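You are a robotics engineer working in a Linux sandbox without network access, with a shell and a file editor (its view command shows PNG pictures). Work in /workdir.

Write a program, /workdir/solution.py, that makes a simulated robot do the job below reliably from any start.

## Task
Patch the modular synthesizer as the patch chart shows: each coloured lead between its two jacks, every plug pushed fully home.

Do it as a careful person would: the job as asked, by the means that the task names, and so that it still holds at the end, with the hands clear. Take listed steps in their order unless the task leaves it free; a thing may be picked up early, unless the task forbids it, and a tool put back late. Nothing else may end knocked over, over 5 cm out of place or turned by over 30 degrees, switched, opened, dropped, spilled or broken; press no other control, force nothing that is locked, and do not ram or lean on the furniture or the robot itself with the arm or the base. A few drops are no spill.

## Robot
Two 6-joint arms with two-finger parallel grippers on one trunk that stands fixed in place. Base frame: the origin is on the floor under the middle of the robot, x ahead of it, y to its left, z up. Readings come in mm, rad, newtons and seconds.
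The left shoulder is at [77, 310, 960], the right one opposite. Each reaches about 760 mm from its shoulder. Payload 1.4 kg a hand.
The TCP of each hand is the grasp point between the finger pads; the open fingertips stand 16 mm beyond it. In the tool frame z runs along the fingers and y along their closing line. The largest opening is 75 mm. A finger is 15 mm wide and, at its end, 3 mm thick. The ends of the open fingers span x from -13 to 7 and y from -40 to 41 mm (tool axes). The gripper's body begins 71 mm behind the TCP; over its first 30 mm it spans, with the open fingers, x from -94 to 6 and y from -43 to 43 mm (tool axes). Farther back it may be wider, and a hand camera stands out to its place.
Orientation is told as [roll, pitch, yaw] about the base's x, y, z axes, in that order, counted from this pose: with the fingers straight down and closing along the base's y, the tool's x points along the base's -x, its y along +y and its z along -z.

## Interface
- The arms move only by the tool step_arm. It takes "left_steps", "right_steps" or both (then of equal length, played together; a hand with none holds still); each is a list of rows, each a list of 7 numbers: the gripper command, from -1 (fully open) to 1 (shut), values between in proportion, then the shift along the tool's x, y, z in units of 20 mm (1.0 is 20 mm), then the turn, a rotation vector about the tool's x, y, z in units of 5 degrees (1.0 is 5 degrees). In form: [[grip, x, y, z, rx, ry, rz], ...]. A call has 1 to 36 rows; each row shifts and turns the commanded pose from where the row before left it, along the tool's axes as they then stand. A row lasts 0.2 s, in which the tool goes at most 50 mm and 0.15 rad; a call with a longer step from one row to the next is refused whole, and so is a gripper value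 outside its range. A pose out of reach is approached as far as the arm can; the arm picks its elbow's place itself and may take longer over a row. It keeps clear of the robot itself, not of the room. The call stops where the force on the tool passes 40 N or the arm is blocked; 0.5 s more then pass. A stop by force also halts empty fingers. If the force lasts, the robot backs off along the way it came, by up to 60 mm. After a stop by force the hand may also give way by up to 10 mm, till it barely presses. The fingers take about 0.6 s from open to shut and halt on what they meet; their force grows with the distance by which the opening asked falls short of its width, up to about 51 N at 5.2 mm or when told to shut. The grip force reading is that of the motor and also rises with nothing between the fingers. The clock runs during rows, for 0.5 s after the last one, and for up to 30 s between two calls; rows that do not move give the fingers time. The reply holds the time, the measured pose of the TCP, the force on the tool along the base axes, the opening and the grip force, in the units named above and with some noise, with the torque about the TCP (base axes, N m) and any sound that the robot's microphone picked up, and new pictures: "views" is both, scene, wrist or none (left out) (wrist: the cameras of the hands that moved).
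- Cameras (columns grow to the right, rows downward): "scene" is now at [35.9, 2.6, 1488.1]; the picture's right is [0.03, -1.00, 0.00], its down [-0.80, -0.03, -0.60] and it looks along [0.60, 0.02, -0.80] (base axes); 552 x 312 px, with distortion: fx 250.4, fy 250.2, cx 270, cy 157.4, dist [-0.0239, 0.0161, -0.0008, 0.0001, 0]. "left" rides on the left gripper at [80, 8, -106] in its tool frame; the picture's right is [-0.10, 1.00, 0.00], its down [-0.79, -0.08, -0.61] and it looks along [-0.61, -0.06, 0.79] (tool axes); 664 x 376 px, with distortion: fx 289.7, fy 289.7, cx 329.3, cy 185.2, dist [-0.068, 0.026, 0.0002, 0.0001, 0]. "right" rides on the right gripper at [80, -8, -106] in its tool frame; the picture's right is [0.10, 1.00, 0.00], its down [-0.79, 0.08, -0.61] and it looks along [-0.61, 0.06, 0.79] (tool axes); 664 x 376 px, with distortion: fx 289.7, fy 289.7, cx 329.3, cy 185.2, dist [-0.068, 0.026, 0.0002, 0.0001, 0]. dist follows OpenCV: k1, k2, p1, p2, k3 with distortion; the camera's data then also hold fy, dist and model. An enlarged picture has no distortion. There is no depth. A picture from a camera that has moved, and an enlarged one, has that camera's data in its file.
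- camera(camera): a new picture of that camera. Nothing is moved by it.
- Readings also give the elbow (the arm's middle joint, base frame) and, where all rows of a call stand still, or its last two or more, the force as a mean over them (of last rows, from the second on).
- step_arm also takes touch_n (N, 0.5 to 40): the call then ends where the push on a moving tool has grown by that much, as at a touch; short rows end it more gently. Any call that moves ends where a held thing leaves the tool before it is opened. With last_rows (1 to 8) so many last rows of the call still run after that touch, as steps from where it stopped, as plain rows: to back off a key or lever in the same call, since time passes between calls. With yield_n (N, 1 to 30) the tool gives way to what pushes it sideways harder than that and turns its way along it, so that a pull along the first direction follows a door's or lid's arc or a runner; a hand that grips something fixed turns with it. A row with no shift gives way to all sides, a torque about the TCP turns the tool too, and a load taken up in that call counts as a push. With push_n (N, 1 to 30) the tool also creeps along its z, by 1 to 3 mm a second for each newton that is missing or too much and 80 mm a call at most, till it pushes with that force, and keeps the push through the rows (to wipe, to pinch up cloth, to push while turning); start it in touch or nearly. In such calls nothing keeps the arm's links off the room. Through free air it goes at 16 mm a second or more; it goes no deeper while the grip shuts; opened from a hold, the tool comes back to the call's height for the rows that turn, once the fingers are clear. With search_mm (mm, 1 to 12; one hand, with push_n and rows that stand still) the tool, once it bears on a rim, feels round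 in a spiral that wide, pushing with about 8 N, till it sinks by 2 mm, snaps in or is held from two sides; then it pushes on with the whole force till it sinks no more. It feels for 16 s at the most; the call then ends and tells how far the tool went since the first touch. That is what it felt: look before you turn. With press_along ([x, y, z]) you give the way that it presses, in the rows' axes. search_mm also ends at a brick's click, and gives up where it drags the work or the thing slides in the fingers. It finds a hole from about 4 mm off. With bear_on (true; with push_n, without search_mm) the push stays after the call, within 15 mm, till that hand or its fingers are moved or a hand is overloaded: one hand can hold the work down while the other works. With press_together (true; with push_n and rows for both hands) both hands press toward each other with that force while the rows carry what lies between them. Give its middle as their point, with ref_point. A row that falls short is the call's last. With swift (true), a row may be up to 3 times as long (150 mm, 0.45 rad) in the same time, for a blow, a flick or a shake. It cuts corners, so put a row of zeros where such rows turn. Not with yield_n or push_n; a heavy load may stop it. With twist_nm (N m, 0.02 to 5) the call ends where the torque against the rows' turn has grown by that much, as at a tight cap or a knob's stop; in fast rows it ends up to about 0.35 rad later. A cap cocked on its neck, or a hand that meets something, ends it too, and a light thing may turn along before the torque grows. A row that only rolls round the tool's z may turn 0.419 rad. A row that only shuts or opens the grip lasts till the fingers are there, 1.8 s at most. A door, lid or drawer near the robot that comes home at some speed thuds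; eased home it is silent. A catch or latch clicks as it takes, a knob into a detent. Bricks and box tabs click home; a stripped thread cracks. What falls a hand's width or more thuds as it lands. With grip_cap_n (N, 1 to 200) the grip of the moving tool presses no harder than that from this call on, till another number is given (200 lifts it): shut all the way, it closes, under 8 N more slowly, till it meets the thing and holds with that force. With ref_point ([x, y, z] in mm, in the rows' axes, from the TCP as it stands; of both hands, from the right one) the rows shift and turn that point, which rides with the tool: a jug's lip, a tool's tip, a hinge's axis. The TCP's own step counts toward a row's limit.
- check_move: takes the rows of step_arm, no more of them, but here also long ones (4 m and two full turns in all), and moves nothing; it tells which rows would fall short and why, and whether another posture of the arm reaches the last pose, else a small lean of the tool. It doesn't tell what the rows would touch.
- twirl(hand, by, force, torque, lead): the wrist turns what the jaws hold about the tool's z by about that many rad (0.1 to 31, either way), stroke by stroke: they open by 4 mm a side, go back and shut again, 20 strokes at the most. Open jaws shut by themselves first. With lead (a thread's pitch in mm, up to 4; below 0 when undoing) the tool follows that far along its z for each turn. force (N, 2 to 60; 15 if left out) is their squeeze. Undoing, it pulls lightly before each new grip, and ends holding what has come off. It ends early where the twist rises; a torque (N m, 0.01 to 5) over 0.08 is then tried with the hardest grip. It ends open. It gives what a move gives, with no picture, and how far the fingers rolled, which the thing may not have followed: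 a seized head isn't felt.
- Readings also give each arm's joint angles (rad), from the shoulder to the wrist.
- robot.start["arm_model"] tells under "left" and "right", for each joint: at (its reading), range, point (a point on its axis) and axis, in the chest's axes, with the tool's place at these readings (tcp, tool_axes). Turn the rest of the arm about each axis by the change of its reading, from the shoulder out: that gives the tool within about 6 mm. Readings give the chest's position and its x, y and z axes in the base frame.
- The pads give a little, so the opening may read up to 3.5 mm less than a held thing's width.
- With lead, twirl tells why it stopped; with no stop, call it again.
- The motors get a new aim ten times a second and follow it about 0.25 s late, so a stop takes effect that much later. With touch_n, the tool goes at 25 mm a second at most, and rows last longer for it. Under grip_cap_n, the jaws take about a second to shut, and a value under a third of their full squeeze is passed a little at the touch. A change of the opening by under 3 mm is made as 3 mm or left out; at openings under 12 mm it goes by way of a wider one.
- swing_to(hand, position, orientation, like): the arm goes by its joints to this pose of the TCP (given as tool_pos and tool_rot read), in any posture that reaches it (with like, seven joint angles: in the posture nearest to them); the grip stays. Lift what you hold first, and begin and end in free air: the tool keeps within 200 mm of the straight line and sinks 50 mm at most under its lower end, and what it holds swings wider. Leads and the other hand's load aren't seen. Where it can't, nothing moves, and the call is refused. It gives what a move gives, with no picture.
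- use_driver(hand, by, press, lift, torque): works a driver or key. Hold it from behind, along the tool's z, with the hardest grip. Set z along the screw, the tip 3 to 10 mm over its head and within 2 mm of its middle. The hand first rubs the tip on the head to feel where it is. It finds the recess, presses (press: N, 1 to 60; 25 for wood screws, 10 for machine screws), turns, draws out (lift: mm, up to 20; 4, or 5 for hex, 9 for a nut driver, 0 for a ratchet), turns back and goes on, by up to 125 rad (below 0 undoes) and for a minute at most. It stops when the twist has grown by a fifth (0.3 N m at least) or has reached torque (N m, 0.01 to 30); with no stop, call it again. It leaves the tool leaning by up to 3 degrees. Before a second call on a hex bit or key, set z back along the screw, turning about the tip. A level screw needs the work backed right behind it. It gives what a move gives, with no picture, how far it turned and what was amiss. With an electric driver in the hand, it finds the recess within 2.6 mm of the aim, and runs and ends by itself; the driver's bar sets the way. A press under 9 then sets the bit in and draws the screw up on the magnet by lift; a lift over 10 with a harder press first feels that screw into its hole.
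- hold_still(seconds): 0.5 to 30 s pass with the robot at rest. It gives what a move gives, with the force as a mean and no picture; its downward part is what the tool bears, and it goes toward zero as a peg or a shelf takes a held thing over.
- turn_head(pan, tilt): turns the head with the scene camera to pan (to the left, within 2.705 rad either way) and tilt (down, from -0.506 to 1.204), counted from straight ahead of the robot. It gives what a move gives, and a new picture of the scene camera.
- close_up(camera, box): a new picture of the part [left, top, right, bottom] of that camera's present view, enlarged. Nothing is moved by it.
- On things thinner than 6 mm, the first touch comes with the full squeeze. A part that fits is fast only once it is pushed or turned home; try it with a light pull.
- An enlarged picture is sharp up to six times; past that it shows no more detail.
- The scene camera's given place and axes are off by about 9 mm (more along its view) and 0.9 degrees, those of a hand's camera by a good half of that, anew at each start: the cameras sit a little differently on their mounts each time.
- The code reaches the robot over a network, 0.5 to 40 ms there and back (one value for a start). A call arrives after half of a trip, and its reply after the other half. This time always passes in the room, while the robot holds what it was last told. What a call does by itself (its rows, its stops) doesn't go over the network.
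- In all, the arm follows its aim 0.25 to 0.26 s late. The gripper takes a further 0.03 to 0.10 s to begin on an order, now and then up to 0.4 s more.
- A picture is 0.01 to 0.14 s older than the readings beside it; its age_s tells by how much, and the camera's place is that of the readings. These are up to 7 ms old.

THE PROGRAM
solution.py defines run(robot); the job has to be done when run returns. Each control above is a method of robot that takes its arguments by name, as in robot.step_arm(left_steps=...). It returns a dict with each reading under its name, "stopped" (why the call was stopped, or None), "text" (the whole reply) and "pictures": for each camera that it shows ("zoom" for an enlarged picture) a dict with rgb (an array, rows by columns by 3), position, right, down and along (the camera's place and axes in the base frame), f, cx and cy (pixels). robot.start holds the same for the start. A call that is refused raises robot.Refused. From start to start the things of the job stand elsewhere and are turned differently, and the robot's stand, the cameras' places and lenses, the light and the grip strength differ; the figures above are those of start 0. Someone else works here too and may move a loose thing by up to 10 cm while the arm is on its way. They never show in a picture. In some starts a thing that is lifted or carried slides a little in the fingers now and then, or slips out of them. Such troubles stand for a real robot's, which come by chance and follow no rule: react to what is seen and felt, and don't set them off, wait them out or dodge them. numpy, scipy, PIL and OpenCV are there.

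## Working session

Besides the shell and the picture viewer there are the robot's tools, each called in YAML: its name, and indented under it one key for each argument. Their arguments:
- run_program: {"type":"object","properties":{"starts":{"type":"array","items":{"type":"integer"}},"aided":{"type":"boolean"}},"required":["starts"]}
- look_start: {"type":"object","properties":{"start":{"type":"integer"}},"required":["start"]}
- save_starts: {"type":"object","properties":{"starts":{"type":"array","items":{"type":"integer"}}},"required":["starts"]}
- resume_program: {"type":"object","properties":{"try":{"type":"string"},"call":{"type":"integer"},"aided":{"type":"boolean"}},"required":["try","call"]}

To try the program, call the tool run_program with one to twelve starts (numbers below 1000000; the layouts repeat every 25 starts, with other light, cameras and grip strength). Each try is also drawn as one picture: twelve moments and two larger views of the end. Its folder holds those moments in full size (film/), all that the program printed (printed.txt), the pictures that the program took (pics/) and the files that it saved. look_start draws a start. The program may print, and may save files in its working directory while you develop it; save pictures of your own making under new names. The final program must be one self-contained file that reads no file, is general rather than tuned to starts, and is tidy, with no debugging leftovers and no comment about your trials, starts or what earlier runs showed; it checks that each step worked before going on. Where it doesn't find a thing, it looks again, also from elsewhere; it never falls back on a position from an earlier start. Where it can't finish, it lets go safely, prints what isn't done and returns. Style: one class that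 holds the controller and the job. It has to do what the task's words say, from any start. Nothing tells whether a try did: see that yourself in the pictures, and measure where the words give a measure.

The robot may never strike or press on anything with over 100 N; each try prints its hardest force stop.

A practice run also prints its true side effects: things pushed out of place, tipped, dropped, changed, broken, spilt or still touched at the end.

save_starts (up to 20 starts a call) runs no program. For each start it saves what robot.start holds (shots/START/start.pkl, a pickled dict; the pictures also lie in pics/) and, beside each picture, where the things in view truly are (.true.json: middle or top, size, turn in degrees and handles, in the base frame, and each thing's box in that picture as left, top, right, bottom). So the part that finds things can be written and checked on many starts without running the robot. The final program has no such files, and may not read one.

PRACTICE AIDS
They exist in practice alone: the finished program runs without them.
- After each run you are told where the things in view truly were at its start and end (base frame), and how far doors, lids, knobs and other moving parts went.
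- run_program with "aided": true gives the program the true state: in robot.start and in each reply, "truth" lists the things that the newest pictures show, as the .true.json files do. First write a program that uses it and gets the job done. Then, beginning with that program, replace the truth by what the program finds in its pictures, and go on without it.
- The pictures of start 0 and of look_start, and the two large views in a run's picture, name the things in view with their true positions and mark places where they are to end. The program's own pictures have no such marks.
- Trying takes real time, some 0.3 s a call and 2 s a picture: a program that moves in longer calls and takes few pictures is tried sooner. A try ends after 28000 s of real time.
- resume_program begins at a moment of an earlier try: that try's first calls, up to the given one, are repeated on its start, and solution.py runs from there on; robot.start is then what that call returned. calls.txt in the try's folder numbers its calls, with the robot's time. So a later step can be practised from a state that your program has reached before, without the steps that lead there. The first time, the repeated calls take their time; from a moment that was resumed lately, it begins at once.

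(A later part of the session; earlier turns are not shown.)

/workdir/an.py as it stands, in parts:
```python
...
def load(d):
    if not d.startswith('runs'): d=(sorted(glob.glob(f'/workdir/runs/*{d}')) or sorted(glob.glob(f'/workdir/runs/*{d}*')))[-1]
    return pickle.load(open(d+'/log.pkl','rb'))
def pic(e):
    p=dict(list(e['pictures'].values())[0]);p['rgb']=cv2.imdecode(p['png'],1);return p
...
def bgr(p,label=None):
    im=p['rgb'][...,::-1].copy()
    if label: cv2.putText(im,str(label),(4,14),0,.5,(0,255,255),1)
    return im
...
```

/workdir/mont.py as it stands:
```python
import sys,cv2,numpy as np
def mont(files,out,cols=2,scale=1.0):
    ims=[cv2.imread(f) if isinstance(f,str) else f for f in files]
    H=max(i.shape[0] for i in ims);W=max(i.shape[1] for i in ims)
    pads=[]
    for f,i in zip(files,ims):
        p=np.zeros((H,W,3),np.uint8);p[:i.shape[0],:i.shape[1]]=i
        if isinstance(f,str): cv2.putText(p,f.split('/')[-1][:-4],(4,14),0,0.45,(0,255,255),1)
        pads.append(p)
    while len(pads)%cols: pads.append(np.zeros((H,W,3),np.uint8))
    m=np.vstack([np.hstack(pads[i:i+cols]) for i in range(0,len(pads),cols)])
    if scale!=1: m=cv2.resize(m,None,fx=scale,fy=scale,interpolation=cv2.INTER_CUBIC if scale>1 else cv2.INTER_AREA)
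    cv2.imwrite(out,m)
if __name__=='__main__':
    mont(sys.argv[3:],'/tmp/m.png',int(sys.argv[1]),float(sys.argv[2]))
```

```bash
cd /workdir && grep -v "jack . gap" runs/037_start216/dev.txt | awk '/\[5[0-9] t/,/\[92 t/' | grep -v ease | cut -c1-210 | head -50; python3 - <<'E'
exec(open('/workdir/an.py').read())
L=load('037_start14');ns=[e['n'] for e in L['log'] if e['tag']=='survey' and 'pictures' in e][1::3];print(ns)
ims=[bgr(pic(e),e['n'])[10:,60:470] for e in L['log'] if e['n'] in ns[3:15]];mont(ims,'/tmp/m.png',4,1)
E
```

```text
[50 t62]   synth by right [ 0.8 -1.6 -0.3] [ 0.1  0.2 -0.2] pin [ -4.  -82.4  32.1] [-29.5 -82.5  31.8] hd0 pitch-0.7 TRUE [-29.5 -83.8  32. ] hd2 tilt92 err [-0.1  1.2 -0.2]
[51 t66]    feel r tip[-25.8 -83.5  27. ] lag[-2.1  0.5 -1.7] w11.1
[52 t66]   synth by right [ 0.3 -1.1 -0.2] [ 0.1  0.1 -0.1] pin [  3.8 -82.4  29.6] [-21.7 -82.5  29.5] hd0 pitch-0.2 TRUE [-22.5 -82.9  29. ] hd2 tilt91 err [0.7 0.4 0.5]
[53 t70]    stroke 13 0 True r tip[-21.  -83.3  26.9] lag[ 2.5  0.7 -1.8] w11.1[4.6, 2.5, -2.8] | l tip[ 25.  -11.2  71.6] lag[ 8.4 -9.8 18.1] w0.0[-0.6, 1.3, 3.1]
[54 t70]   synth by right [ 0.1 -1.   0.2] [0.1 0.1 0. ] pin [  8.5 -82.4  29.7] [-17.  -82.4  29.2] hd0 pitch-1.1 TRUE [-17.5 -83.   29. ] hd2 tilt92 err [0.4 0.6 0.2]
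[55 t71]  -> 5.511756120413878
[56 t72]    jaws 24 r tip[-21.7 -83.1  26.4] lag[-0.7  0.2 -0.5] w24.0
[56 t72] SEAT right 7 5.511756120413878
[58 t74]   synth by right [ 0.6 -0.2  0.9] [ 0. -0.  0.] 
[61 t77]    jaws 0 r tip[-18.  -83.8  28.7] lag[0.1 1.  2.2] w11.1
[62 t81]    stroke 23.0 3.5 True r tip[-16.4 -84.   29.1] lag[-2.  -0.1  0.4] w11.1[-2.1, 0.0, 0.0] | l tip[ 27.5 -11.2  72. ] lag[ 9.7 -8.  19. ] w0.0[3.5, -2.1, 0.7]
[63 t85]    stroke 26.0 2.0 True r tip[-16.  -84.5  29. ] lag[-1.6 -0.3 -0.1] w11.1[-0.7, 1.3, 1.7] | l tip[ 29.1 -13.5  72.3] lag[ 9.5 -9.4 19.2] w0.0[5.7, -2.8, 1.7]
[67 t91]    stroke 29.0 1.6 True r tip[-10.8 -83.4  29. ] lag[ 3.5  0.8 -0.3] w11.1[1.3, -0.8, -1.4] | l tip[24.4 -9.6 71.9] lag[ 8.8 -9.4 18.4] w0.0[5.9, -3.2, 2.3]
[68 t95]    stroke 32.0 0 True r tip[ -8.8 -83.6  29.1] lag[ 2.  -0.1  0.1] w11.1[3.3, -0.8, 0.1] | l tip[ 25.2 -12.   72.2] lag[ 8.7 -9.6 19. ] w0.0[-1.5, 0.8, 2.7]
    > 69 heard: snap
    > 69 stopped in row 12 (right hand): the arm was blocked; the commanded pose is now the measured one
    STOPPED 69 stopped in row 12 (right hand): the arm was blocked; the commanded pose is now the measured one
[69 t98]    stroke 35.0 0 False r tip[  2.8 -88.4  31.4] lag[0. 0. 0.] w11.1[-4.6, -1.1, 1.3] | l tip[ 23.1 -16.   72.2] lag[0. 0. 0.] w0.0[-0.6, 1.0, 1.0]
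[70 t99]    jaws 24 r tip[  6.3 -88.8  35.6] lag[ 3.2 -0.3  3.7] w24.1
[70 t99]  -> None
[78 t104] SURVEY True synth [ 9.03 -4.32] 3.5 true (array([459.16, -31.66]), np.float64(5.0))
     green [ -85.5 -226.3   -7. ] hd-64 pitch-0.0 TRUE [ -88.  -223.5   -5. ] hd-55 tilt85 err [ 2.5 -2.8 -2. ]
[78 t104] TAKE_PLUG green right [-80.0, -238.0, 9.0, -60.0, 180.0]
[80 t108]   plug [ -87.7 -226.9   -6.8] hd-58 pitch5.1 TRUE [ -88.  -223.5   -5. ] hd-55 tilt85 err [ 0.3 -3.4 -1.8] guess off [-1.2 -0.1 -0.8]
[83 t111]    jaws 0 r tip[ -91.2 -223.    -8.3] lag[1.  0.1 2.6] w11.1
[83 t111]  -> True
[84 t115]    carry True
[84 t115] START_PLUG green right 4
[85 t115]   synth by right [ 0.3  0.8 -0.3] [ 0.1 -0.1  0.1] pin [-16.5  14.3  33.8] [-42.   14.3  33.4] hd-0 pitch-0.8 TRUE [-43.1  14.5  33. ] hd5 tilt89 err [ 1.1 -0.1  0.4]
[89 t121]   held foot [15.8  0.   2.1] rot [0.  1.7 0.3]
[90 t121]   synth by right [ 0.3  0.7 -0.2] [ 0.1 -0.1  0. ] pin [-16.7  14.3  32.6] [-42.2  14.3  33.2] hd0 pitch1.4 TRUE [-43.1  14.5  33. ] hd5 tilt89 err [ 0.9 -0.1  0.2]
[92 t122]   synth by right [ 1.2 -1.4 -0.4] [ 0.1  0.  -0.2] pin [-5.3 17.4 32.8] [-30.8  17.4  33.5] hd0 pitch1.7 TRUE [-31.8  17.5  33. ] hd5 tilt89 err [ 0.9 -0.1  0.5]
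[22, 35, 68, 101, 111, 121, 128, 138, 148, 158, 171, 202, 233, 246, 279, 319, 332, 365, 398]
```

View /tmp/m.png

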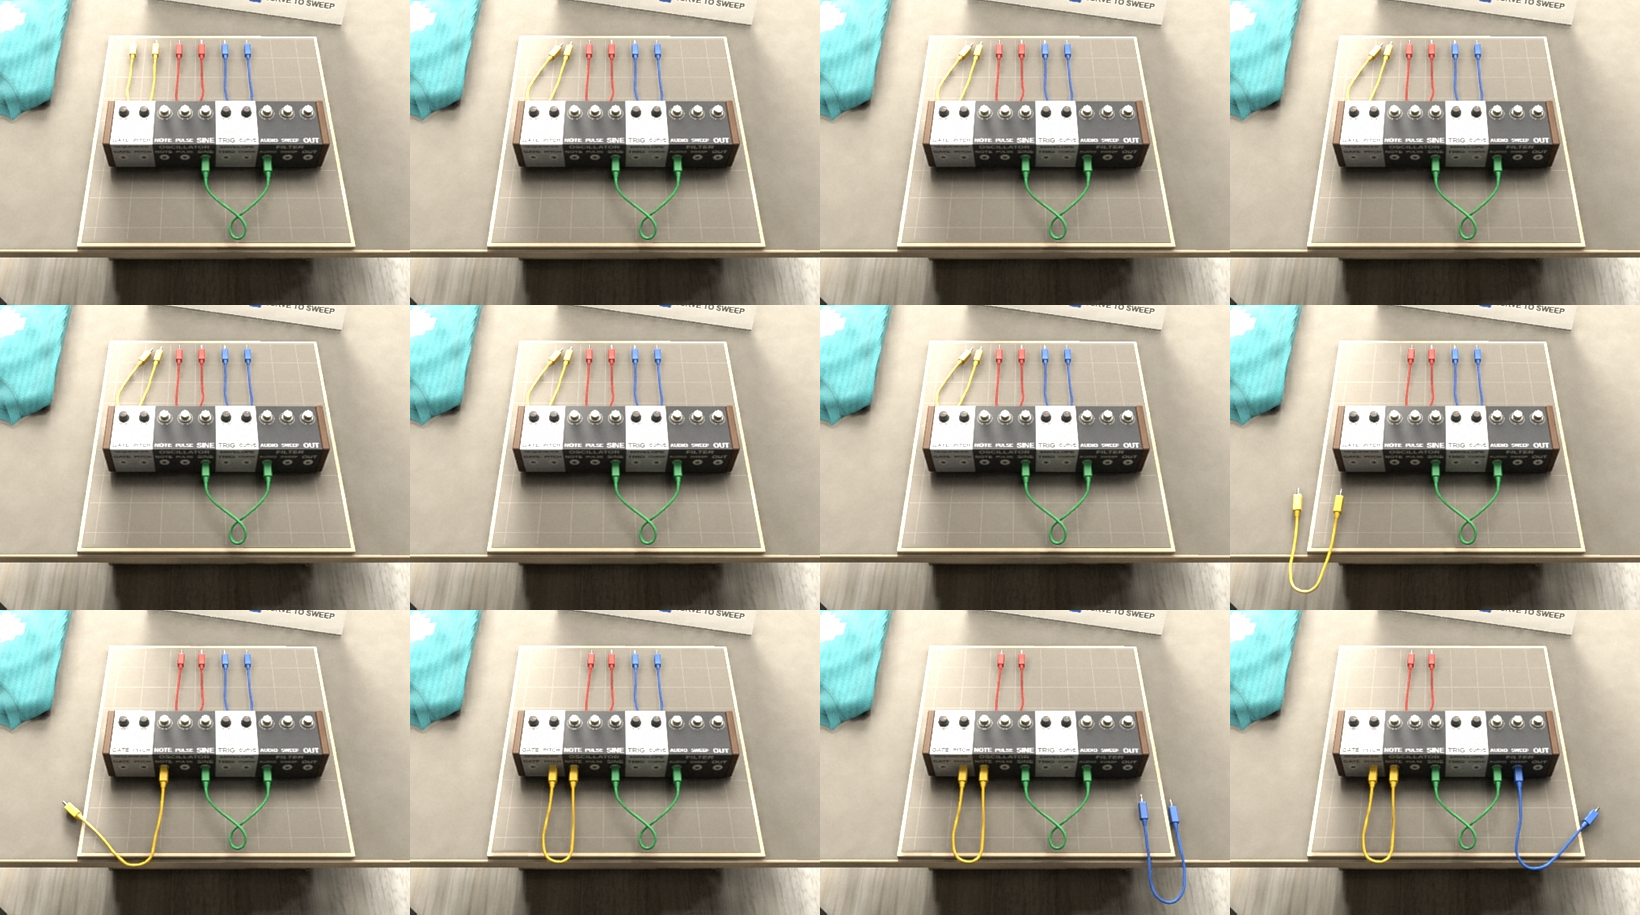

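```bash
cd /workdir && wc -l part1.py part2.py && cat part1.py
```

```text
  515 part1.py
  889 part2.py
 1404 total
import itertools
from collections import namedtuple

import cv2
import numpy as np
from numpy.linalg import norm
from scipy.optimize import least_squares
from scipy.spatial.transform import Rotation

SIDE = {'left': 1, 'right': -1}
OTHER = {'left': 'right', 'right': 'left'}
UP = np.array([0.0, 0.0, 1.0])
FINGERS_DOWN = np.diag([-1.0, 1.0, -1.0])
TIP = np.array([1.5, 0.0, 16.0])
HEEL = np.array([7.0, 0.0, 16.0])
HAND_CAMERA = np.array([88.0, 0.0, -117.0])
MAX_STRETCH, STAND_FRONT, MAX_LAG, HOVER = 510.0, 190.0, 200.0, 40.0
JOINT_STIFFNESS = np.array([72.0, 75, 76, 9.7, 9.5, 10])
JOINT_PLAY = np.array([4.0, 8, 5, 6, 3, 2]) / 1000

PITCH, JACK_Z, CASE_H, CASE_D = 33.0, 30.0, 68.0, 84.0
LIGHT = np.array([1, 1, 0, 0, 0, 1, 1, 0, 0, 0], bool)
JACK_Y = (4.5 - np.arange(10)) * PITCH
BOARD_Z, TABLE_Z = -4.0, -13.0
HUES = {'red': (355, 17, 0.14), 'yellow': (56, 18, 0.22), 'green': (138, 32, 0.07), 'blue': (222, 20, 0.14)}
PLUG_W, PLUG_L, PIN_L, CONE_L, CABLE_L = 12.0, 28.0, 14.0, 9.0, 260.0
PLUG_MIDDLE = np.array([-PLUG_L / 2, 0, 0])


def turn(vector):
    return cv2.Rodrigues(np.array(vector, float))[0]


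def turn_of(R):
    return Rotation.from_matrix(R).as_rotvec()


def pose(R=np.eye(3), p=(0, 0, 0)):
    T = np.eye(4)
    T[:3, :3], T[:3, 3] = R, p
    return T


def inv(T):
    return pose(T[:3, :3].T, -T[:3, :3].T @ T[:3, 3])


def apply(T, points):
    return np.asarray(points, float) @ T[:3, :3].T + T[:3, 3]


def nudge(T, x):
    return T @ pose(turn(x[:3]), x[3:6])


def shifted(T, by):
    return pose(T[:3, :3], T[:3, 3] + by)


def attitude(heading, tilt, roll=0.0):
    """Tool axes: fingers leaning from the vertical toward a heading, then rolled (degrees)."""
    heading, tilt, roll = np.radians([heading, tilt, roll])
    return turn([0, 0, heading]) @ turn([0, -tilt, 0]) @ FINGERS_DOWN @ turn([0, 0, roll])


def heading_of(T):
    return np.degrees(np.arctan2(T[1, 0], T[0, 0]))


def level(T):
    return pose(turn([0, 0, np.radians(heading_of(T))]), T[:3, 3])


def hand_points(width):
    """Points on the gripper's outside, in its own axes; the first eight are on the fingertips' ends and sides."""
    points = [(x, side * (width / 2 + out), 16 - back)
              for back, front, out in ((0, -4, 0), (0, -4, 3), (20, -18, 10), (30, -25, 13), (45, -37, 18), (70, -72, 26))
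              for x in (front, 7) for side in (1, -1)]
    points += itertools.product((-94, -60, -27, 6), (-43, 0, 43), (-62, -90))
    points += [(-44 + 33 * np.cos(a), 33 * np.sin(a), z) for a in np.arange(8) * np.pi / 4 for z in (-120, -200)]
    points += [HAND_CAMERA + (x, y, z) for x, z in ((19, 0), (-19, 0), (0, 19), (0, -19), (-50, 0)) for y in (-22, 22)]
    return np.array(points, float)


def finger_hulls(width):
    points = np.r_[hand_points(width)[:24], [(x, side * width / 2, -54) for x in (-72, 7) for side in (1, -1)]]
    return points[::2], points[1::2]


def box_distance(points, low, high):
    beyond = np.maximum(np.subtract(low, points), points - high)
    return norm(np.maximum(beyond, 0), axis=-1) + np.minimum(beyond.max(-1), 0)


def link_frames(q, side):
    steps = [((0, 0, 0), (0, 0, -side), q[0]), ((20, 0, 0), (0, 1, 0), q[1]),
             ((0, 0, 264), (0, 1, 0), q[2] - np.pi / 2), ((245, 0, 60), (0, 1, 0), q[3]),
             ((74, 0, 0), (0, 0, side), q[4] - np.pi / 2), ((0, 0, 0), (-side, 0, 0), q[5])]
    T, frames, axes = np.eye(4), [], []
    for offset, axis, angle in steps:
        T = T @ pose(turn(np.multiply(axis, angle)), offset)
        frames.append(T)
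        axes.append(T[:3, :3] @ axis)
    return frames, axes


def forward(q, side):
    return link_frames(q, side)[0][5] @ pose([[0, 0, 1], [0, 1, 0], [-1, 0, 0]], (166.3, 0, -44.4))


def gravity_torques(q, side):
    frames, axes = link_frames(q, side)
    masses = [(1, 1.5, (0, 0, 132)), (2, 1.0, (122, 0, 30)), (3, 0.8, (60, 0, 20)), (5, 0.9, (76, 0, 0))]
    torque = np.zeros(6)
    for link, mass, centre in masses:
        centre = apply(frames[link], centre)
        for j in range(link + 1):
            arm = centre - frames[j][:3, 3]
            torque[j] += mass * 9.81e-3 * (axes[j][1] * arm[0] - axes[j][0] * arm[1])
    return torque


def inverse(T, side):
    """Joint angles and shoulder-to-wrist distance for one or many tool poses in the arm's frame."""
    R = T[..., :3, :3]
    w = T[..., :3, 3] + R @ np.array([-44.4, 0, -166.3])
    a = np.arctan2(w[..., 1], w[..., 0])
    c, s, z = np.cos(a), np.sin(a), R[..., 2]
    pitch = np.arctan2(-z[..., 2], z[..., 0] * c + z[..., 1] * s)
    r = np.hypot(w[..., 0], w[..., 1]) - 20 - 74 * np.cos(pitch)
    h = w[..., 2] + 74 * np.sin(pitch)
    stretch, upper, fore = np.hypot(r, h), 264, np.hypot(245, 60)
    bend = np.arccos(np.clip((np.minimum(stretch, 514) ** 2 - upper ** 2 - fore ** 2) / (2 * upper * fore), -1, 1))
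    q1 = np.arctan2(r, h) - np.arctan2(fore * np.sin(bend), upper + fore * np.cos(bend))
    q2 = bend + np.arctan2(60, 245)
    q4 = np.pi / 2 + side * np.arcsin(np.clip(z[..., 1] * c - z[..., 0] * s, -1, 1))
    x0 = -np.stack([c * np.sin(pitch), s * np.sin(pitch), np.cos(pitch)], -1)
    q5 = -side * np.arctan2((np.cross(x0, R[..., 0]) * z).sum(-1), (x0 * R[..., 0]).sum(-1))
    return np.stack([-side * a, q1, q2, pitch + np.pi / 2 - q1 - q2, q4, q5], -1), stretch


def camera_pose(picture):
    axes = np.array([picture['right'], picture['down'], picture['along']]).T
    return pose(Rotation.from_matrix(axes).as_matrix(), picture['position'])


def project(picture, P):
    """Pixels of points given in the camera's frame."""
    P = np.asarray(P, float)
    z = np.maximum(P[..., 2], 1e-3)
    x, y = P[..., 0] / z, P[..., 1] / z
    if 'dist' in picture:
        k1, k2, p1, p2, k3 = picture['dist']
        r2 = np.minimum(x * x + y * y, 4.0)
        g = 1 + r2 * (k1 + r2 * (k2 + r2 * k3))
        x, y = x * g + 2 * p1 * x * y + p2 * (r2 + 2 * x * x), y * g + p1 * (r2 + 2 * y * y) + 2 * p2 * x * y
    return np.stack([x * picture['f'] + picture['cx'], y * picture.get('fy', picture['f']) + picture['cy']], -1)


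def sample(image, uv, fill=np.nan):
    uv = np.clip(uv, -1e4, 1e4).astype(np.float32)
    out = cv2.remap(image, uv.reshape(-1, uv.shape[-2], 2), None, cv2.INTER_LINEAR,
                    borderMode=cv2.BORDER_CONSTANT, borderValue=(fill,) * 4)
    return out.reshape(uv.shape[:-1] + image.shape[2:])


def brightness(picture):
    if 'grey' not in picture:
        picture['grey'] = cv2.GaussianBlur(np.log(picture['rgb'].astype(np.float32).mean(2) + 20), (0, 0), 0.8)
    return picture['grey']


def synth_edges():
    """Rows of point, tangent, way to the brighter side, and whether that side is known."""
    rows = []
    for i in np.flatnonzero(LIGHT[:-1] != LIGHT[1:]):
        y, bright = JACK_Y[i] - PITCH / 2, 1 if LIGHT[i] else -1
        rows += [(0, y, z, 0, 0, 1, 0, bright, 0, 1) for z in np.arange(4, 66, 3)]
        rows += [(x, y, CASE_H, 1, 0, 0, 0, bright, 0, 1) for x in np.arange(4, 82, 4)]
    for y, light in zip(JACK_Y, LIGHT):
        for a in np.linspace(0, 2 * np.pi, 8 if light else 16, endpoint=False):
            c, s = np.cos(a), np.sin(a)
            if light:
                rows.append((-0.6, y + 2.2 * c, JACK_Z + 2.2 * s, 0, -s, c, 0, c, s, 1))
            else:
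                rows.append((0, y + 7.75 * c, JACK_Z + 7.75 * s, 0, -s, c, 0, -c, -s, 1))
        for d in (-11, 0, 11):
            rows.append((0, y + d, CASE_H, 0, 1, 0, 0, 0, 1, 0))
            if light:
                rows.append((CASE_D, y + d, CASE_H, 0, 1, 0, -1, 0, 0, 0))
    return np.array(rows, float)


SYNTH_EDGES = synth_edges()


def find_edges(picture, image, T, edges, reach, least):
    """Look across each model edge for the nearest strong step in the image."""
    uv, ahead, aside = (project(picture, apply(T, edges[:, :3] + 0.2 * d)) for d in (0, edges[:, 3:6], edges[:, 6:9]))
    normal = (ahead - uv)[:, ::-1] * [1, -1]
    normal /= norm(normal, axis=1)[:, None] + 1e-9
    normal *= np.where((normal * (aside - uv)).sum(1) < 0, -1, 1)[:, None]
    k = np.arange(-np.ceil(reach) - 1, np.ceil(reach) + 1.1, 0.5)
    line = uv[:, None] + k[:, None] * normal[:, None]
    profile = sum(sample(image, line + d * normal[:, None, ::-1] * [1, -1]) for d in (-1, 0, 1)) / 3
    slope, k = np.nan_to_num(profile[:, 4:] - profile[:, :-4]), k[3:-3]
    slope = np.where(edges[:, 9:] > 0, slope, np.abs(slope))
    before, here, after = slope[:, :-2], slope[:, 1:-1], slope[:, 2:]
    peaks = np.where((here >= before) & (here > after), here, 0)
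    best = np.arange(len(edges)), (peaks * np.exp(-0.5 * (k / reach) ** 2)).argmax(1)
    offset = k[best[1]] + 0.25 * (before - after)[best] / np.minimum((before - 2 * here + after)[best], -1e-6)
    return peaks[best] > least, normal, uv + offset[:, None] * normal


def track_synth(picture, T, reaches=(5, 3, 2, 1.2, 1)):
    """Refine the synth's pose in the camera; also gives how many edge points agree, and their share."""
    leads = (np.max([tinted(picture, colour) for colour in HUES], 0) > 0.9).astype(np.float32)
    hidden = cv2.dilate(cv2.erode(leads, np.ones((3, 3))), np.ones((7, 7))) + picture.get('fingers', 0)
    start, eye, edges = T, inv(T)[:3, 3], SYNTH_EDGES
    if eye[2] < CASE_H + 12:
        edges = edges[edges[:, 0] < 1]
    if eye[0] > -15:
        edges = edges[edges[:, 2] >= CASE_H]
    for reach in reaches:
        shown = sample(hidden, project(picture, apply(T, edges[:, :3])), 1) < 0.1
        if shown.sum() < 30:
            return T, 0, 0.0
        scale = picture['f'] / np.median(apply(T, edges[shown, :3])[:, 2])
        seen, normal, found = find_edges(picture, brightness(picture), T, edges, max(reach * scale, 2), 0.05)
        seen &= shown

        def misfit(x):
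            return ((project(picture, apply(nudge(T, x), edges[seen, :3])) - found[seen]) * normal[seen]).sum(1)

        def cost(x):
            D = inv(start) @ nudge(T, x)
            return np.r_[misfit(x) / max(0.3, 0.25 * reach * scale), turn_of(D[:3, :3]) / 0.03, D[:3, 3] / 10]

        x = least_squares(cost, np.zeros(6), loss='cauchy', x_scale=[0.005] * 3 + [1] * 3, ftol=1e-5).x
        agree = int((np.abs(misfit(x)) < max(0.7, 0.3 * scale)).sum())
        T = nudge(T, x)
    return T, agree, agree / shown.sum()


def detail(image, size):
    return image - 0.7 * cv2.GaussianBlur(image, (0, 0), size)


def search_panel(picture, T, span=70):
    """Slide the front panel's pattern over the picture to get the synth's rough pose in the camera."""
    def grid(margin):
        y, z = np.meshgrid(164 + margin - np.arange(0, 330 + 2 * margin, 2),
                           CASE_H - 1 + margin - np.arange(0, CASE_H + 2 * margin, 2))
        return np.stack([0 * y, y, z], -1)

    _, y, z = np.moveaxis(grid(0), -1, 0)
    module = ((165 - y) // PITCH).astype(int)
    radius = np.hypot(y - JACK_Y[module], z - JACK_Z)
    pattern = np.select([radius < 2.4, radius < 7.75, LIGHT[module], z > 43], [0, 1, 0.85, 0.25], 0)
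    pattern = detail(cv2.GaussianBlur(pattern.astype(np.float32), (0, 0), 0.75), 6)
    image = cv2.GaussianBlur(brightness(picture), (0, 0), picture['f'] / max(T[2, 3], 100))
    points, best = grid(span), (-1, T)
    for roll in np.linspace(-0.15, 0.15, 7):
        for yaw in (-0.1, 0, 0.1):
            for depth in (-36, -24, -12, 0, 12, 24, 36):
                U = nudge(T, [roll, 0, yaw, depth, 0, 0])
                flat = sample(image, project(picture, apply(U, points)), float(image.mean()))
                _, score, _, (a, b) = cv2.minMaxLoc(cv2.matchTemplate(detail(flat, 6), pattern, cv2.TM_CCOEFF_NORMED))
                if score > best[0]:
                    best = score, nudge(U, [0, 0, 0, 0, span - 2 * a, span - 2 * b])
    return best[1]


def search_top(picture, camera, heights):
    """Places in the room, best first, where the picture shows the pattern of the synth's top."""
    y, x = np.meshgrid(163.5 - np.arange(0, 330, 3), CASE_D - 1.5 - np.arange(0, CASE_D, 3))
    module = ((165 - y) // PITCH).astype(int)
    knob = np.hypot(y - JACK_Y[module], x - 65) < 8
    pattern = cv2.GaussianBlur(np.where(knob, 1 - LIGHT[module], LIGHT[module]).astype(np.float32), (0, 0), 1)
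    y, x = np.meshgrid(598.5 - np.arange(0, 1200, 3), 758.5 - np.arange(0, 510, 3))
    image, found = brightness(picture), []
    for height in heights:
        for yaw in np.radians(np.arange(-30, 31, 3)):
            U = pose(turn([0, 0, yaw]), (0, 0, height))
            points = apply(inv(camera) @ U, np.stack([x, y, 0 * x + CASE_H], -1))
            flat = sample(image, project(picture, points), float(image.mean()))
            _, score, _, (a, b) = cv2.minMaxLoc(cv2.matchTemplate(flat, pattern, cv2.TM_CCOEFF_NORMED))
            found.append((score, U @ pose(p=(760 - 3 * b - CASE_D, 600 - 3 * a - 165, 0))))
    return [T for _, T in sorted(found, key=lambda item: -item[0])]


def find_fingertip(picture, expected):
    """Pixel of the dark, pointed fingertip near a point given in the camera's frame."""
    image, mm = brightness(picture), picture['f'] / expected[2]
    u, v = project(picture, expected)
    half = int(9 * mm)
    a, b = np.meshgrid(*[np.arange(-half, half + 1) / mm] * 2)
    beside = [(b > 0) & (b < 5) & (np.abs(a - side * (3.8 + 0.7 * b)) < 1.3) for side in (0, -1, 1)]
    zones = [zone.astype(np.float32) for zone in beside + [(b < 0) & (np.hypot(a, b) < 4)]]
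    finger, *around = (cv2.filter2D(image, -1, zone / zone.sum(), borderType=cv2.BORDER_REPLICATE) for zone in zones)
    score = np.min(around, 0) - finger
    columns, rows = np.meshgrid(np.arange(image.shape[1]), np.arange(image.shape[0]))
    _, contrast, _, (u, v) = cv2.minMaxLoc(np.where(np.hypot(columns - u, rows - v) < 20 * mm, score, 0))
    window = np.hypot(columns - u, rows - v) < 5 * mm
    dark = window & (image < np.mean(np.percentile(image[window], [8, 70])))
    if contrast < 0.1 or not dark.any():
        return None
    top = np.percentile(rows[dark], 1)
    return np.array([columns[dark & (rows < top + 0.8 * mm)].mean(), top])


def tinted(picture, colour):
    """How surely each pixel has a lead's colour, after balancing on the picture's grey parts."""
    if 'hsv' not in picture:
        rgb = cv2.GaussianBlur(picture['rgb'].astype(np.float32), (0, 0), 0.6)
        lit = rgb[::3, ::3].reshape(-1, 3)
        lit = np.r_[lit[(lit.max(1) > 50) & (lit.max(1) < 240)], np.ones((1, 3), np.float32)]
        tint = lit / lit.mean(1, keepdims=True)
        white = np.median(tint, 0)
        for _ in range(2):
            spread = np.abs(tint - white).max(1)
            white = np.median(tint[spread <= np.median(spread)], 0)
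        unclipped = np.clip((255 - rgb.max(2, keepdims=True)) / 25, 0, 1)
        picture['hsv'] = cv2.split(cv2.cvtColor(rgb / (1 + (white - 1) * unclipped), cv2.COLOR_RGB2HSV))
    if colour not in picture:
        hue, saturation, value = picture['hsv']
        middle, width, palest = HUES[colour]
        vivid = np.clip((saturation * value / (value + 15) - palest) / 0.15, 0, 1)
        picture[colour] = vivid * np.clip((width - np.abs((hue - middle + 180) % 360 - 180)) / 6 + 0.5, 0, 1)
    return picture[colour]


def restore_yellow(picture, synth):
    """A yellow plug's top can burn out: let the colour run on into white patches of that size, except on the synth."""
    scale, light = picture['f'] / synth[2, 3], picture['rgb'][..., :2].min(2).astype(np.float32)
    narrow, wide = (cv2.morphologyEx(light, cv2.MORPH_OPEN, np.ones((int(mm * scale) | 1,) * 2)) for mm in (6, 20))
    burnt = np.clip((narrow - np.maximum(wide, 228) - 4) / 10, 0, 1)
    top = apply(synth, list(itertools.product((-3, CASE_D + 3), (-180, 180), (CASE_H,))))
    cv2.fillConvexPoly(burnt, cv2.convexHull(np.int32(project(picture, top))), 0)
    grown = cv2.dilate(tinted(picture, 'yellow'), np.ones((3, 3)))
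    for _ in range(int(PLUG_L * scale)):
        grown = np.minimum(cv2.dilate(grown, np.ones((3, 3))), burnt)
    picture['yellow'] = np.maximum(picture['yellow'], grown)


def read_chart(picture):
    """The two jacks of each colour, from the chart's row of dots; None where that row isn't made out."""
    dots, ring = [], np.array([(np.cos(a), np.sin(a)) for a in np.arange(24) * np.pi / 12])
    for colour in HUES:
        image, found = tinted(picture, colour), []
        depth = cv2.GaussianBlur(cv2.distanceTransform((image > 0.5).astype(np.uint8), cv2.DIST_L2, 5), (0, 0), 1.2)
        while len(found) < 7 and depth.max() > 1.8:
            _, radius, _, middle = cv2.minMaxLoc(depth)
            cv2.circle(depth, middle, int(2 * radius) + 2, 0, -1)
            if sample(image, middle + (1.4 * radius + 2) * ring, 1).mean() < 0.25:
                found.append((*middle, colour))
        dots += found
    dots.sort()
    uv, grey = np.array([dot[:2] for dot in dots], float), brightness(picture)
    best, chart = 0.8, None
    for first, last in itertools.combinations(range(len(dots)), 2):
        along = uv[last] - uv[first]
        length = norm(along)
        if length < 80:
            continue
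        along /= length
        row = [i for i in range(first, last + 1) if abs((uv[i] - uv[first]) @ [-along[1], along[0]]) < length / 70]
        if sorted(dots[i][2] for i in row) != sorted(2 * list(HUES)):
            continue
        gaps = np.diff(uv[row] @ along)
        steps = gaps / np.median(gaps)
        if np.abs(steps - steps.round()).max() > 0.25 or steps.min() < 0.5:
            continue
        slots = np.r_[0, np.cumsum(steps.round())].astype(int)
        for shift in range(len(LIGHT) - slots[-1]):
            curve = np.polyfit(slots + shift, uv[row], 2)
            beside = np.arange(len(LIGHT))[:, None] + [-0.36, 0.36]
            shade = sample(grey, np.stack([np.polyval(c, beside) for c in curve.T], -1), 0).mean(1)
            match = np.corrcoef(shade, LIGHT)[0, 1]
            if match > best:
                best, chart = match, {c: [int(s + shift) for i, s in zip(row, slots) if dots[i][2] == c] for c in HUES}
    return chart


def plug_surface():
    """Points on a plug's rounded body: the origin is the pin's foot, and x runs along the pin."""
    radius = 1.6
    a, b = np.meshgrid(*[np.linspace(0, np.pi / 2, 4)] * 2)
    corner = radius * np.stack([np.cos(a) * np.cos(b), np.sin(a) * np.cos(b), np.sin(b)], -1).reshape(-1, 3)
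    corner += np.array([PLUG_L, PLUG_W, PLUG_W]) / 2 - radius
    return np.concatenate([corner * signs for signs in itertools.product((1, -1), repeat=3)]) + PLUG_MIDDLE


PLUG_SURFACE = plug_surface()
PLUG_TAIL = np.array([(x, r * np.cos(a), r * np.sin(a)) for x, r in ((-PLUG_L, 4.5), (-PLUG_L - CONE_L - 4, 2.0))
                      for a in np.arange(12) * np.pi / 6])


def flatten(picture, image, camera, middle, half):
    """The image as it falls on the level plane through a point, at 1 mm a pixel; rows run along y."""
    x, y = np.meshgrid(*[np.arange(-size, size + 1.0) for size in half])
    return sample(image, project(picture, apply(inv(camera), np.stack([x, y, 0 * x], -1) + middle)), 0)


def plug_pattern(eye, heading):
    """Weights that add up to one over a plug's outline on the plane of its axis, and to minus one round it."""
    mask = np.zeros((101, 101), np.uint8)
    for part in (PLUG_TAIL, PLUG_SURFACE):
        points = (part - PLUG_MIDDLE) @ turn([0, 0, heading]).T
        points = (eye + (points - eye) * eye[2] / (eye[2] - points[:, 2:]))[:, :2]
        cv2.fillConvexPoly(mask, cv2.convexHull(np.int32((points + 50) * 8)), 1, shift=3)
    x, y = np.meshgrid(*[np.arange(-50, 51)] * 2)
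    along, across = x * np.cos(heading) + y * np.sin(heading), y * np.cos(heading) - x * np.sin(heading)
    away = cv2.distanceTransform(1 - mask, cv2.DIST_L2, 3)
    inside = mask > 0
    around = ((away > 0.5) & (away < 4) & (along > -PLUG_L / 2 - CONE_L)) * 1.0
    around += (away > 2) & (away < 10) & (along > 0) & (np.abs(across) < 8)
    return (inside / inside.sum() - around / around.sum()).astype(np.float32)


def find_plugs(picture, image, camera, middle, half, headings=np.radians(np.arange(-180, 180, 6))):
    """Scores and poses of the plugs that lie with their axis in the level plane through a point, best first."""
    flat = flatten(picture, image, camera, middle, np.add(half, 50))
    thick = cv2.morphologyEx(cv2.morphologyEx(flat, cv2.MORPH_CLOSE, np.ones((3, 3))), cv2.MORPH_OPEN,
                             cv2.getStructuringElement(cv2.MORPH_ELLIPSE, (11, 11)))
    flat = 0.6 * thick + 0.4 * flat
    scores = np.array([cv2.matchTemplate(flat, plug_pattern(camera[:3, 3] - middle, heading), cv2.TM_CCORR)
                       for heading in headings])
    best, found = scores.max(0), []
    while best.max() > 0.3 and len(found) < 3:
        _, score, _, (a, b) = cv2.minMaxLoc(best)
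        R = turn([0, 0, headings[scores[:, b, a].argmax()]])
        found.append((score, pose(R, middle + np.array([a - half[0], b - half[1], 0]) + R[:, 0] * PLUG_L / 2)))
        x, y = np.meshgrid(np.arange(best.shape[1]) - a, np.arange(best.shape[0]) - b)
        best[(np.abs(x * R[0, 0] + y * R[1, 0] + 8) < 36) & (np.abs(x * R[0, 1] + y * R[1, 1]) < 11)] = 0
    return found


def trace_cable(picture, image, camera, plug, height):
    """Points, 5 mm apart, along the cable that leaves a plug, as far as it shows on the plane at that height."""
    eye, point = camera[:3, 3], apply(plug, [-PLUG_L - CONE_L, 0, 0])
    point = eye + (point - eye) * (eye[2] - height) / (eye[2] - point[2])
    heading, path, doubt = np.arctan2(-plug[1, 0], -plug[0, 0]), [], 0
    bends = np.radians(np.arange(-36, 37, 4))
    while len(path) < 52 and doubt < 3:
        ways = np.stack([np.cos(heading + bends), np.sin(heading + bends), 0 * bends], -1)[:, None]
        ahead, aside = point + ways * np.arange(3, 13)[:, None], ways[..., [1, 0, 2]] * [-1, 1, 0]
        shade = {d: sample(image, project(picture, apply(inv(camera), ahead + d * aside)), 0).mean(1)
                 for d in (-4, -1, 0, 1, 4)}
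        line = (shade[-1] + shade[0] + shade[1]) / 3
        i = (line - 0.25 * (shade[-4] + shade[4]) - 0.25 * bends ** 2).argmax()
        doubt = doubt + 1 if line[i] < 0.25 else 0
        heading, point = heading + bends[i], point + 5 * ways[i, 0]
        path.append(point)
    return np.array(path[:len(path) - doubt]).reshape(-1, 3)


def with_glare(picture, image, size):
    """Count white glare as colour where colour borders on it from two sides."""
    glare = np.clip((picture['rgb'].min(2).astype(np.float32) - 190) / 25, 0, 1)
    return np.maximum(image, glare * cv2.morphologyEx(np.clip(2 * image, 0, 1), cv2.MORPH_CLOSE, np.ones((size, size))))


def fit_plug(picture, colour, start, spread, reaches=(3, 2, 1, 0.6, 0.6)):
    """Fit a plug's outline near a pose in the camera; gives its pose and the share of the outline that agrees."""
    T, scale = start, picture['f'] / start[2, 3]
    image = with_glare(picture, tinted(picture, colour), int(16 * scale))
    hidden = picture.get('fingers', 0 * image)
    rgb = cv2.GaussianBlur(picture['rgb'].astype(np.float32), (0, 0), 0.7)
    for reach in reaches:
        corners = project(picture, apply(T, PLUG_SURFACE))
        hull = cv2.convexHull(corners.astype(np.float32), returnPoints=False).ravel()
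        hull = np.r_[hull, hull[0]]
        way = np.r_[0, np.cumsum(norm(np.diff(corners[hull], axis=0), axis=1))]
        points = np.stack([np.interp(np.linspace(0, way[-1], 90), way, c) for c in PLUG_SURFACE[hull].T], -1)
        uv = project(picture, apply(T, points))
        normal = np.gradient(uv, axis=0)[:, ::-1] * [1, -1]
        normal *= np.sign((normal * (uv - uv.mean(0))).sum()) / norm(normal, axis=1)[:, None]
        span = max(reach * scale, 2.5)
        k = np.arange(-np.ceil(span) - 4, np.ceil(span) + 4.1, 0.5)
        line = uv[:, None] + k[:, None] * normal[:, None]
        shade, share = sample(rgb, line, 0), sample(image, line, 0)
        step = norm(shade[:, 8:-4] - shade[:, 4:-8], axis=2)
        leaves = np.clip(share[:, :-12] - share[:, 12:], 0, 1)
        before, here, after, k = step[:, :-2], step[:, 1:-1], step[:, 2:], k[7:-7]
        peaks = np.where((here >= before) & (here > after), np.sqrt(here) * leaves[:, 1:-1], 0)
        best = np.arange(len(uv)), (peaks * np.exp(-0.5 * (k / span) ** 2)).argmax(1)
        offset = k[best[1]] + 0.25 * (before - after)[best] / np.minimum((before - 2 * here + after)[best], -1e-6)
        shown, found = sample(hidden, uv, 1) < 0.5, uv + offset[:, None] * normal
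        seen = shown & (peaks[best] > 1.5) & (sample(image, found + 3 * scale * normal, 0) < 0.6)

        def misfit(x):
            return ((project(picture, apply(nudge(T, x), points[seen])) - found[seen]) * normal[seen]).sum(1) / scale

        def cost(x):
            D = pose(p=-PLUG_MIDDLE) @ inv(start) @ nudge(T, x) @ pose(p=PLUG_MIDDLE)
            bounded = 2 * np.arcsinh(misfit(x) / (0.25 * reach)) / (1 + np.abs(misfit(x)) / reach) ** 0.5
            return np.r_[bounded / 4, np.r_[turn_of(D[:3, :3]), D[:3, 3]] / spread]

        x = least_squares(cost, np.zeros(6), x_scale=[0.03] * 3 + [1] * 3, ftol=1e-5).x
        agree = (np.abs(misfit(x)) < max(0.3, 0.7 / scale)).sum() / max(shown.sum(), 50)
        T = nudge(T, x)
    return T, agree


def match_plug(picture, colour, start, spread, changes):
    """The best of the fits that begin from several guesses: turns about the plug's middle, and shifts."""
    middle, best = pose(p=PLUG_MIDDLE), (start, 0)
    for change in changes:
        fit = fit_plug(picture, colour, nudge(start @ middle, change) @ inv(middle), spread)
        if fit[1] > best[1] + 0.05:
            best = fit
        if best[1] > 0.7:
            break
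    return best
```

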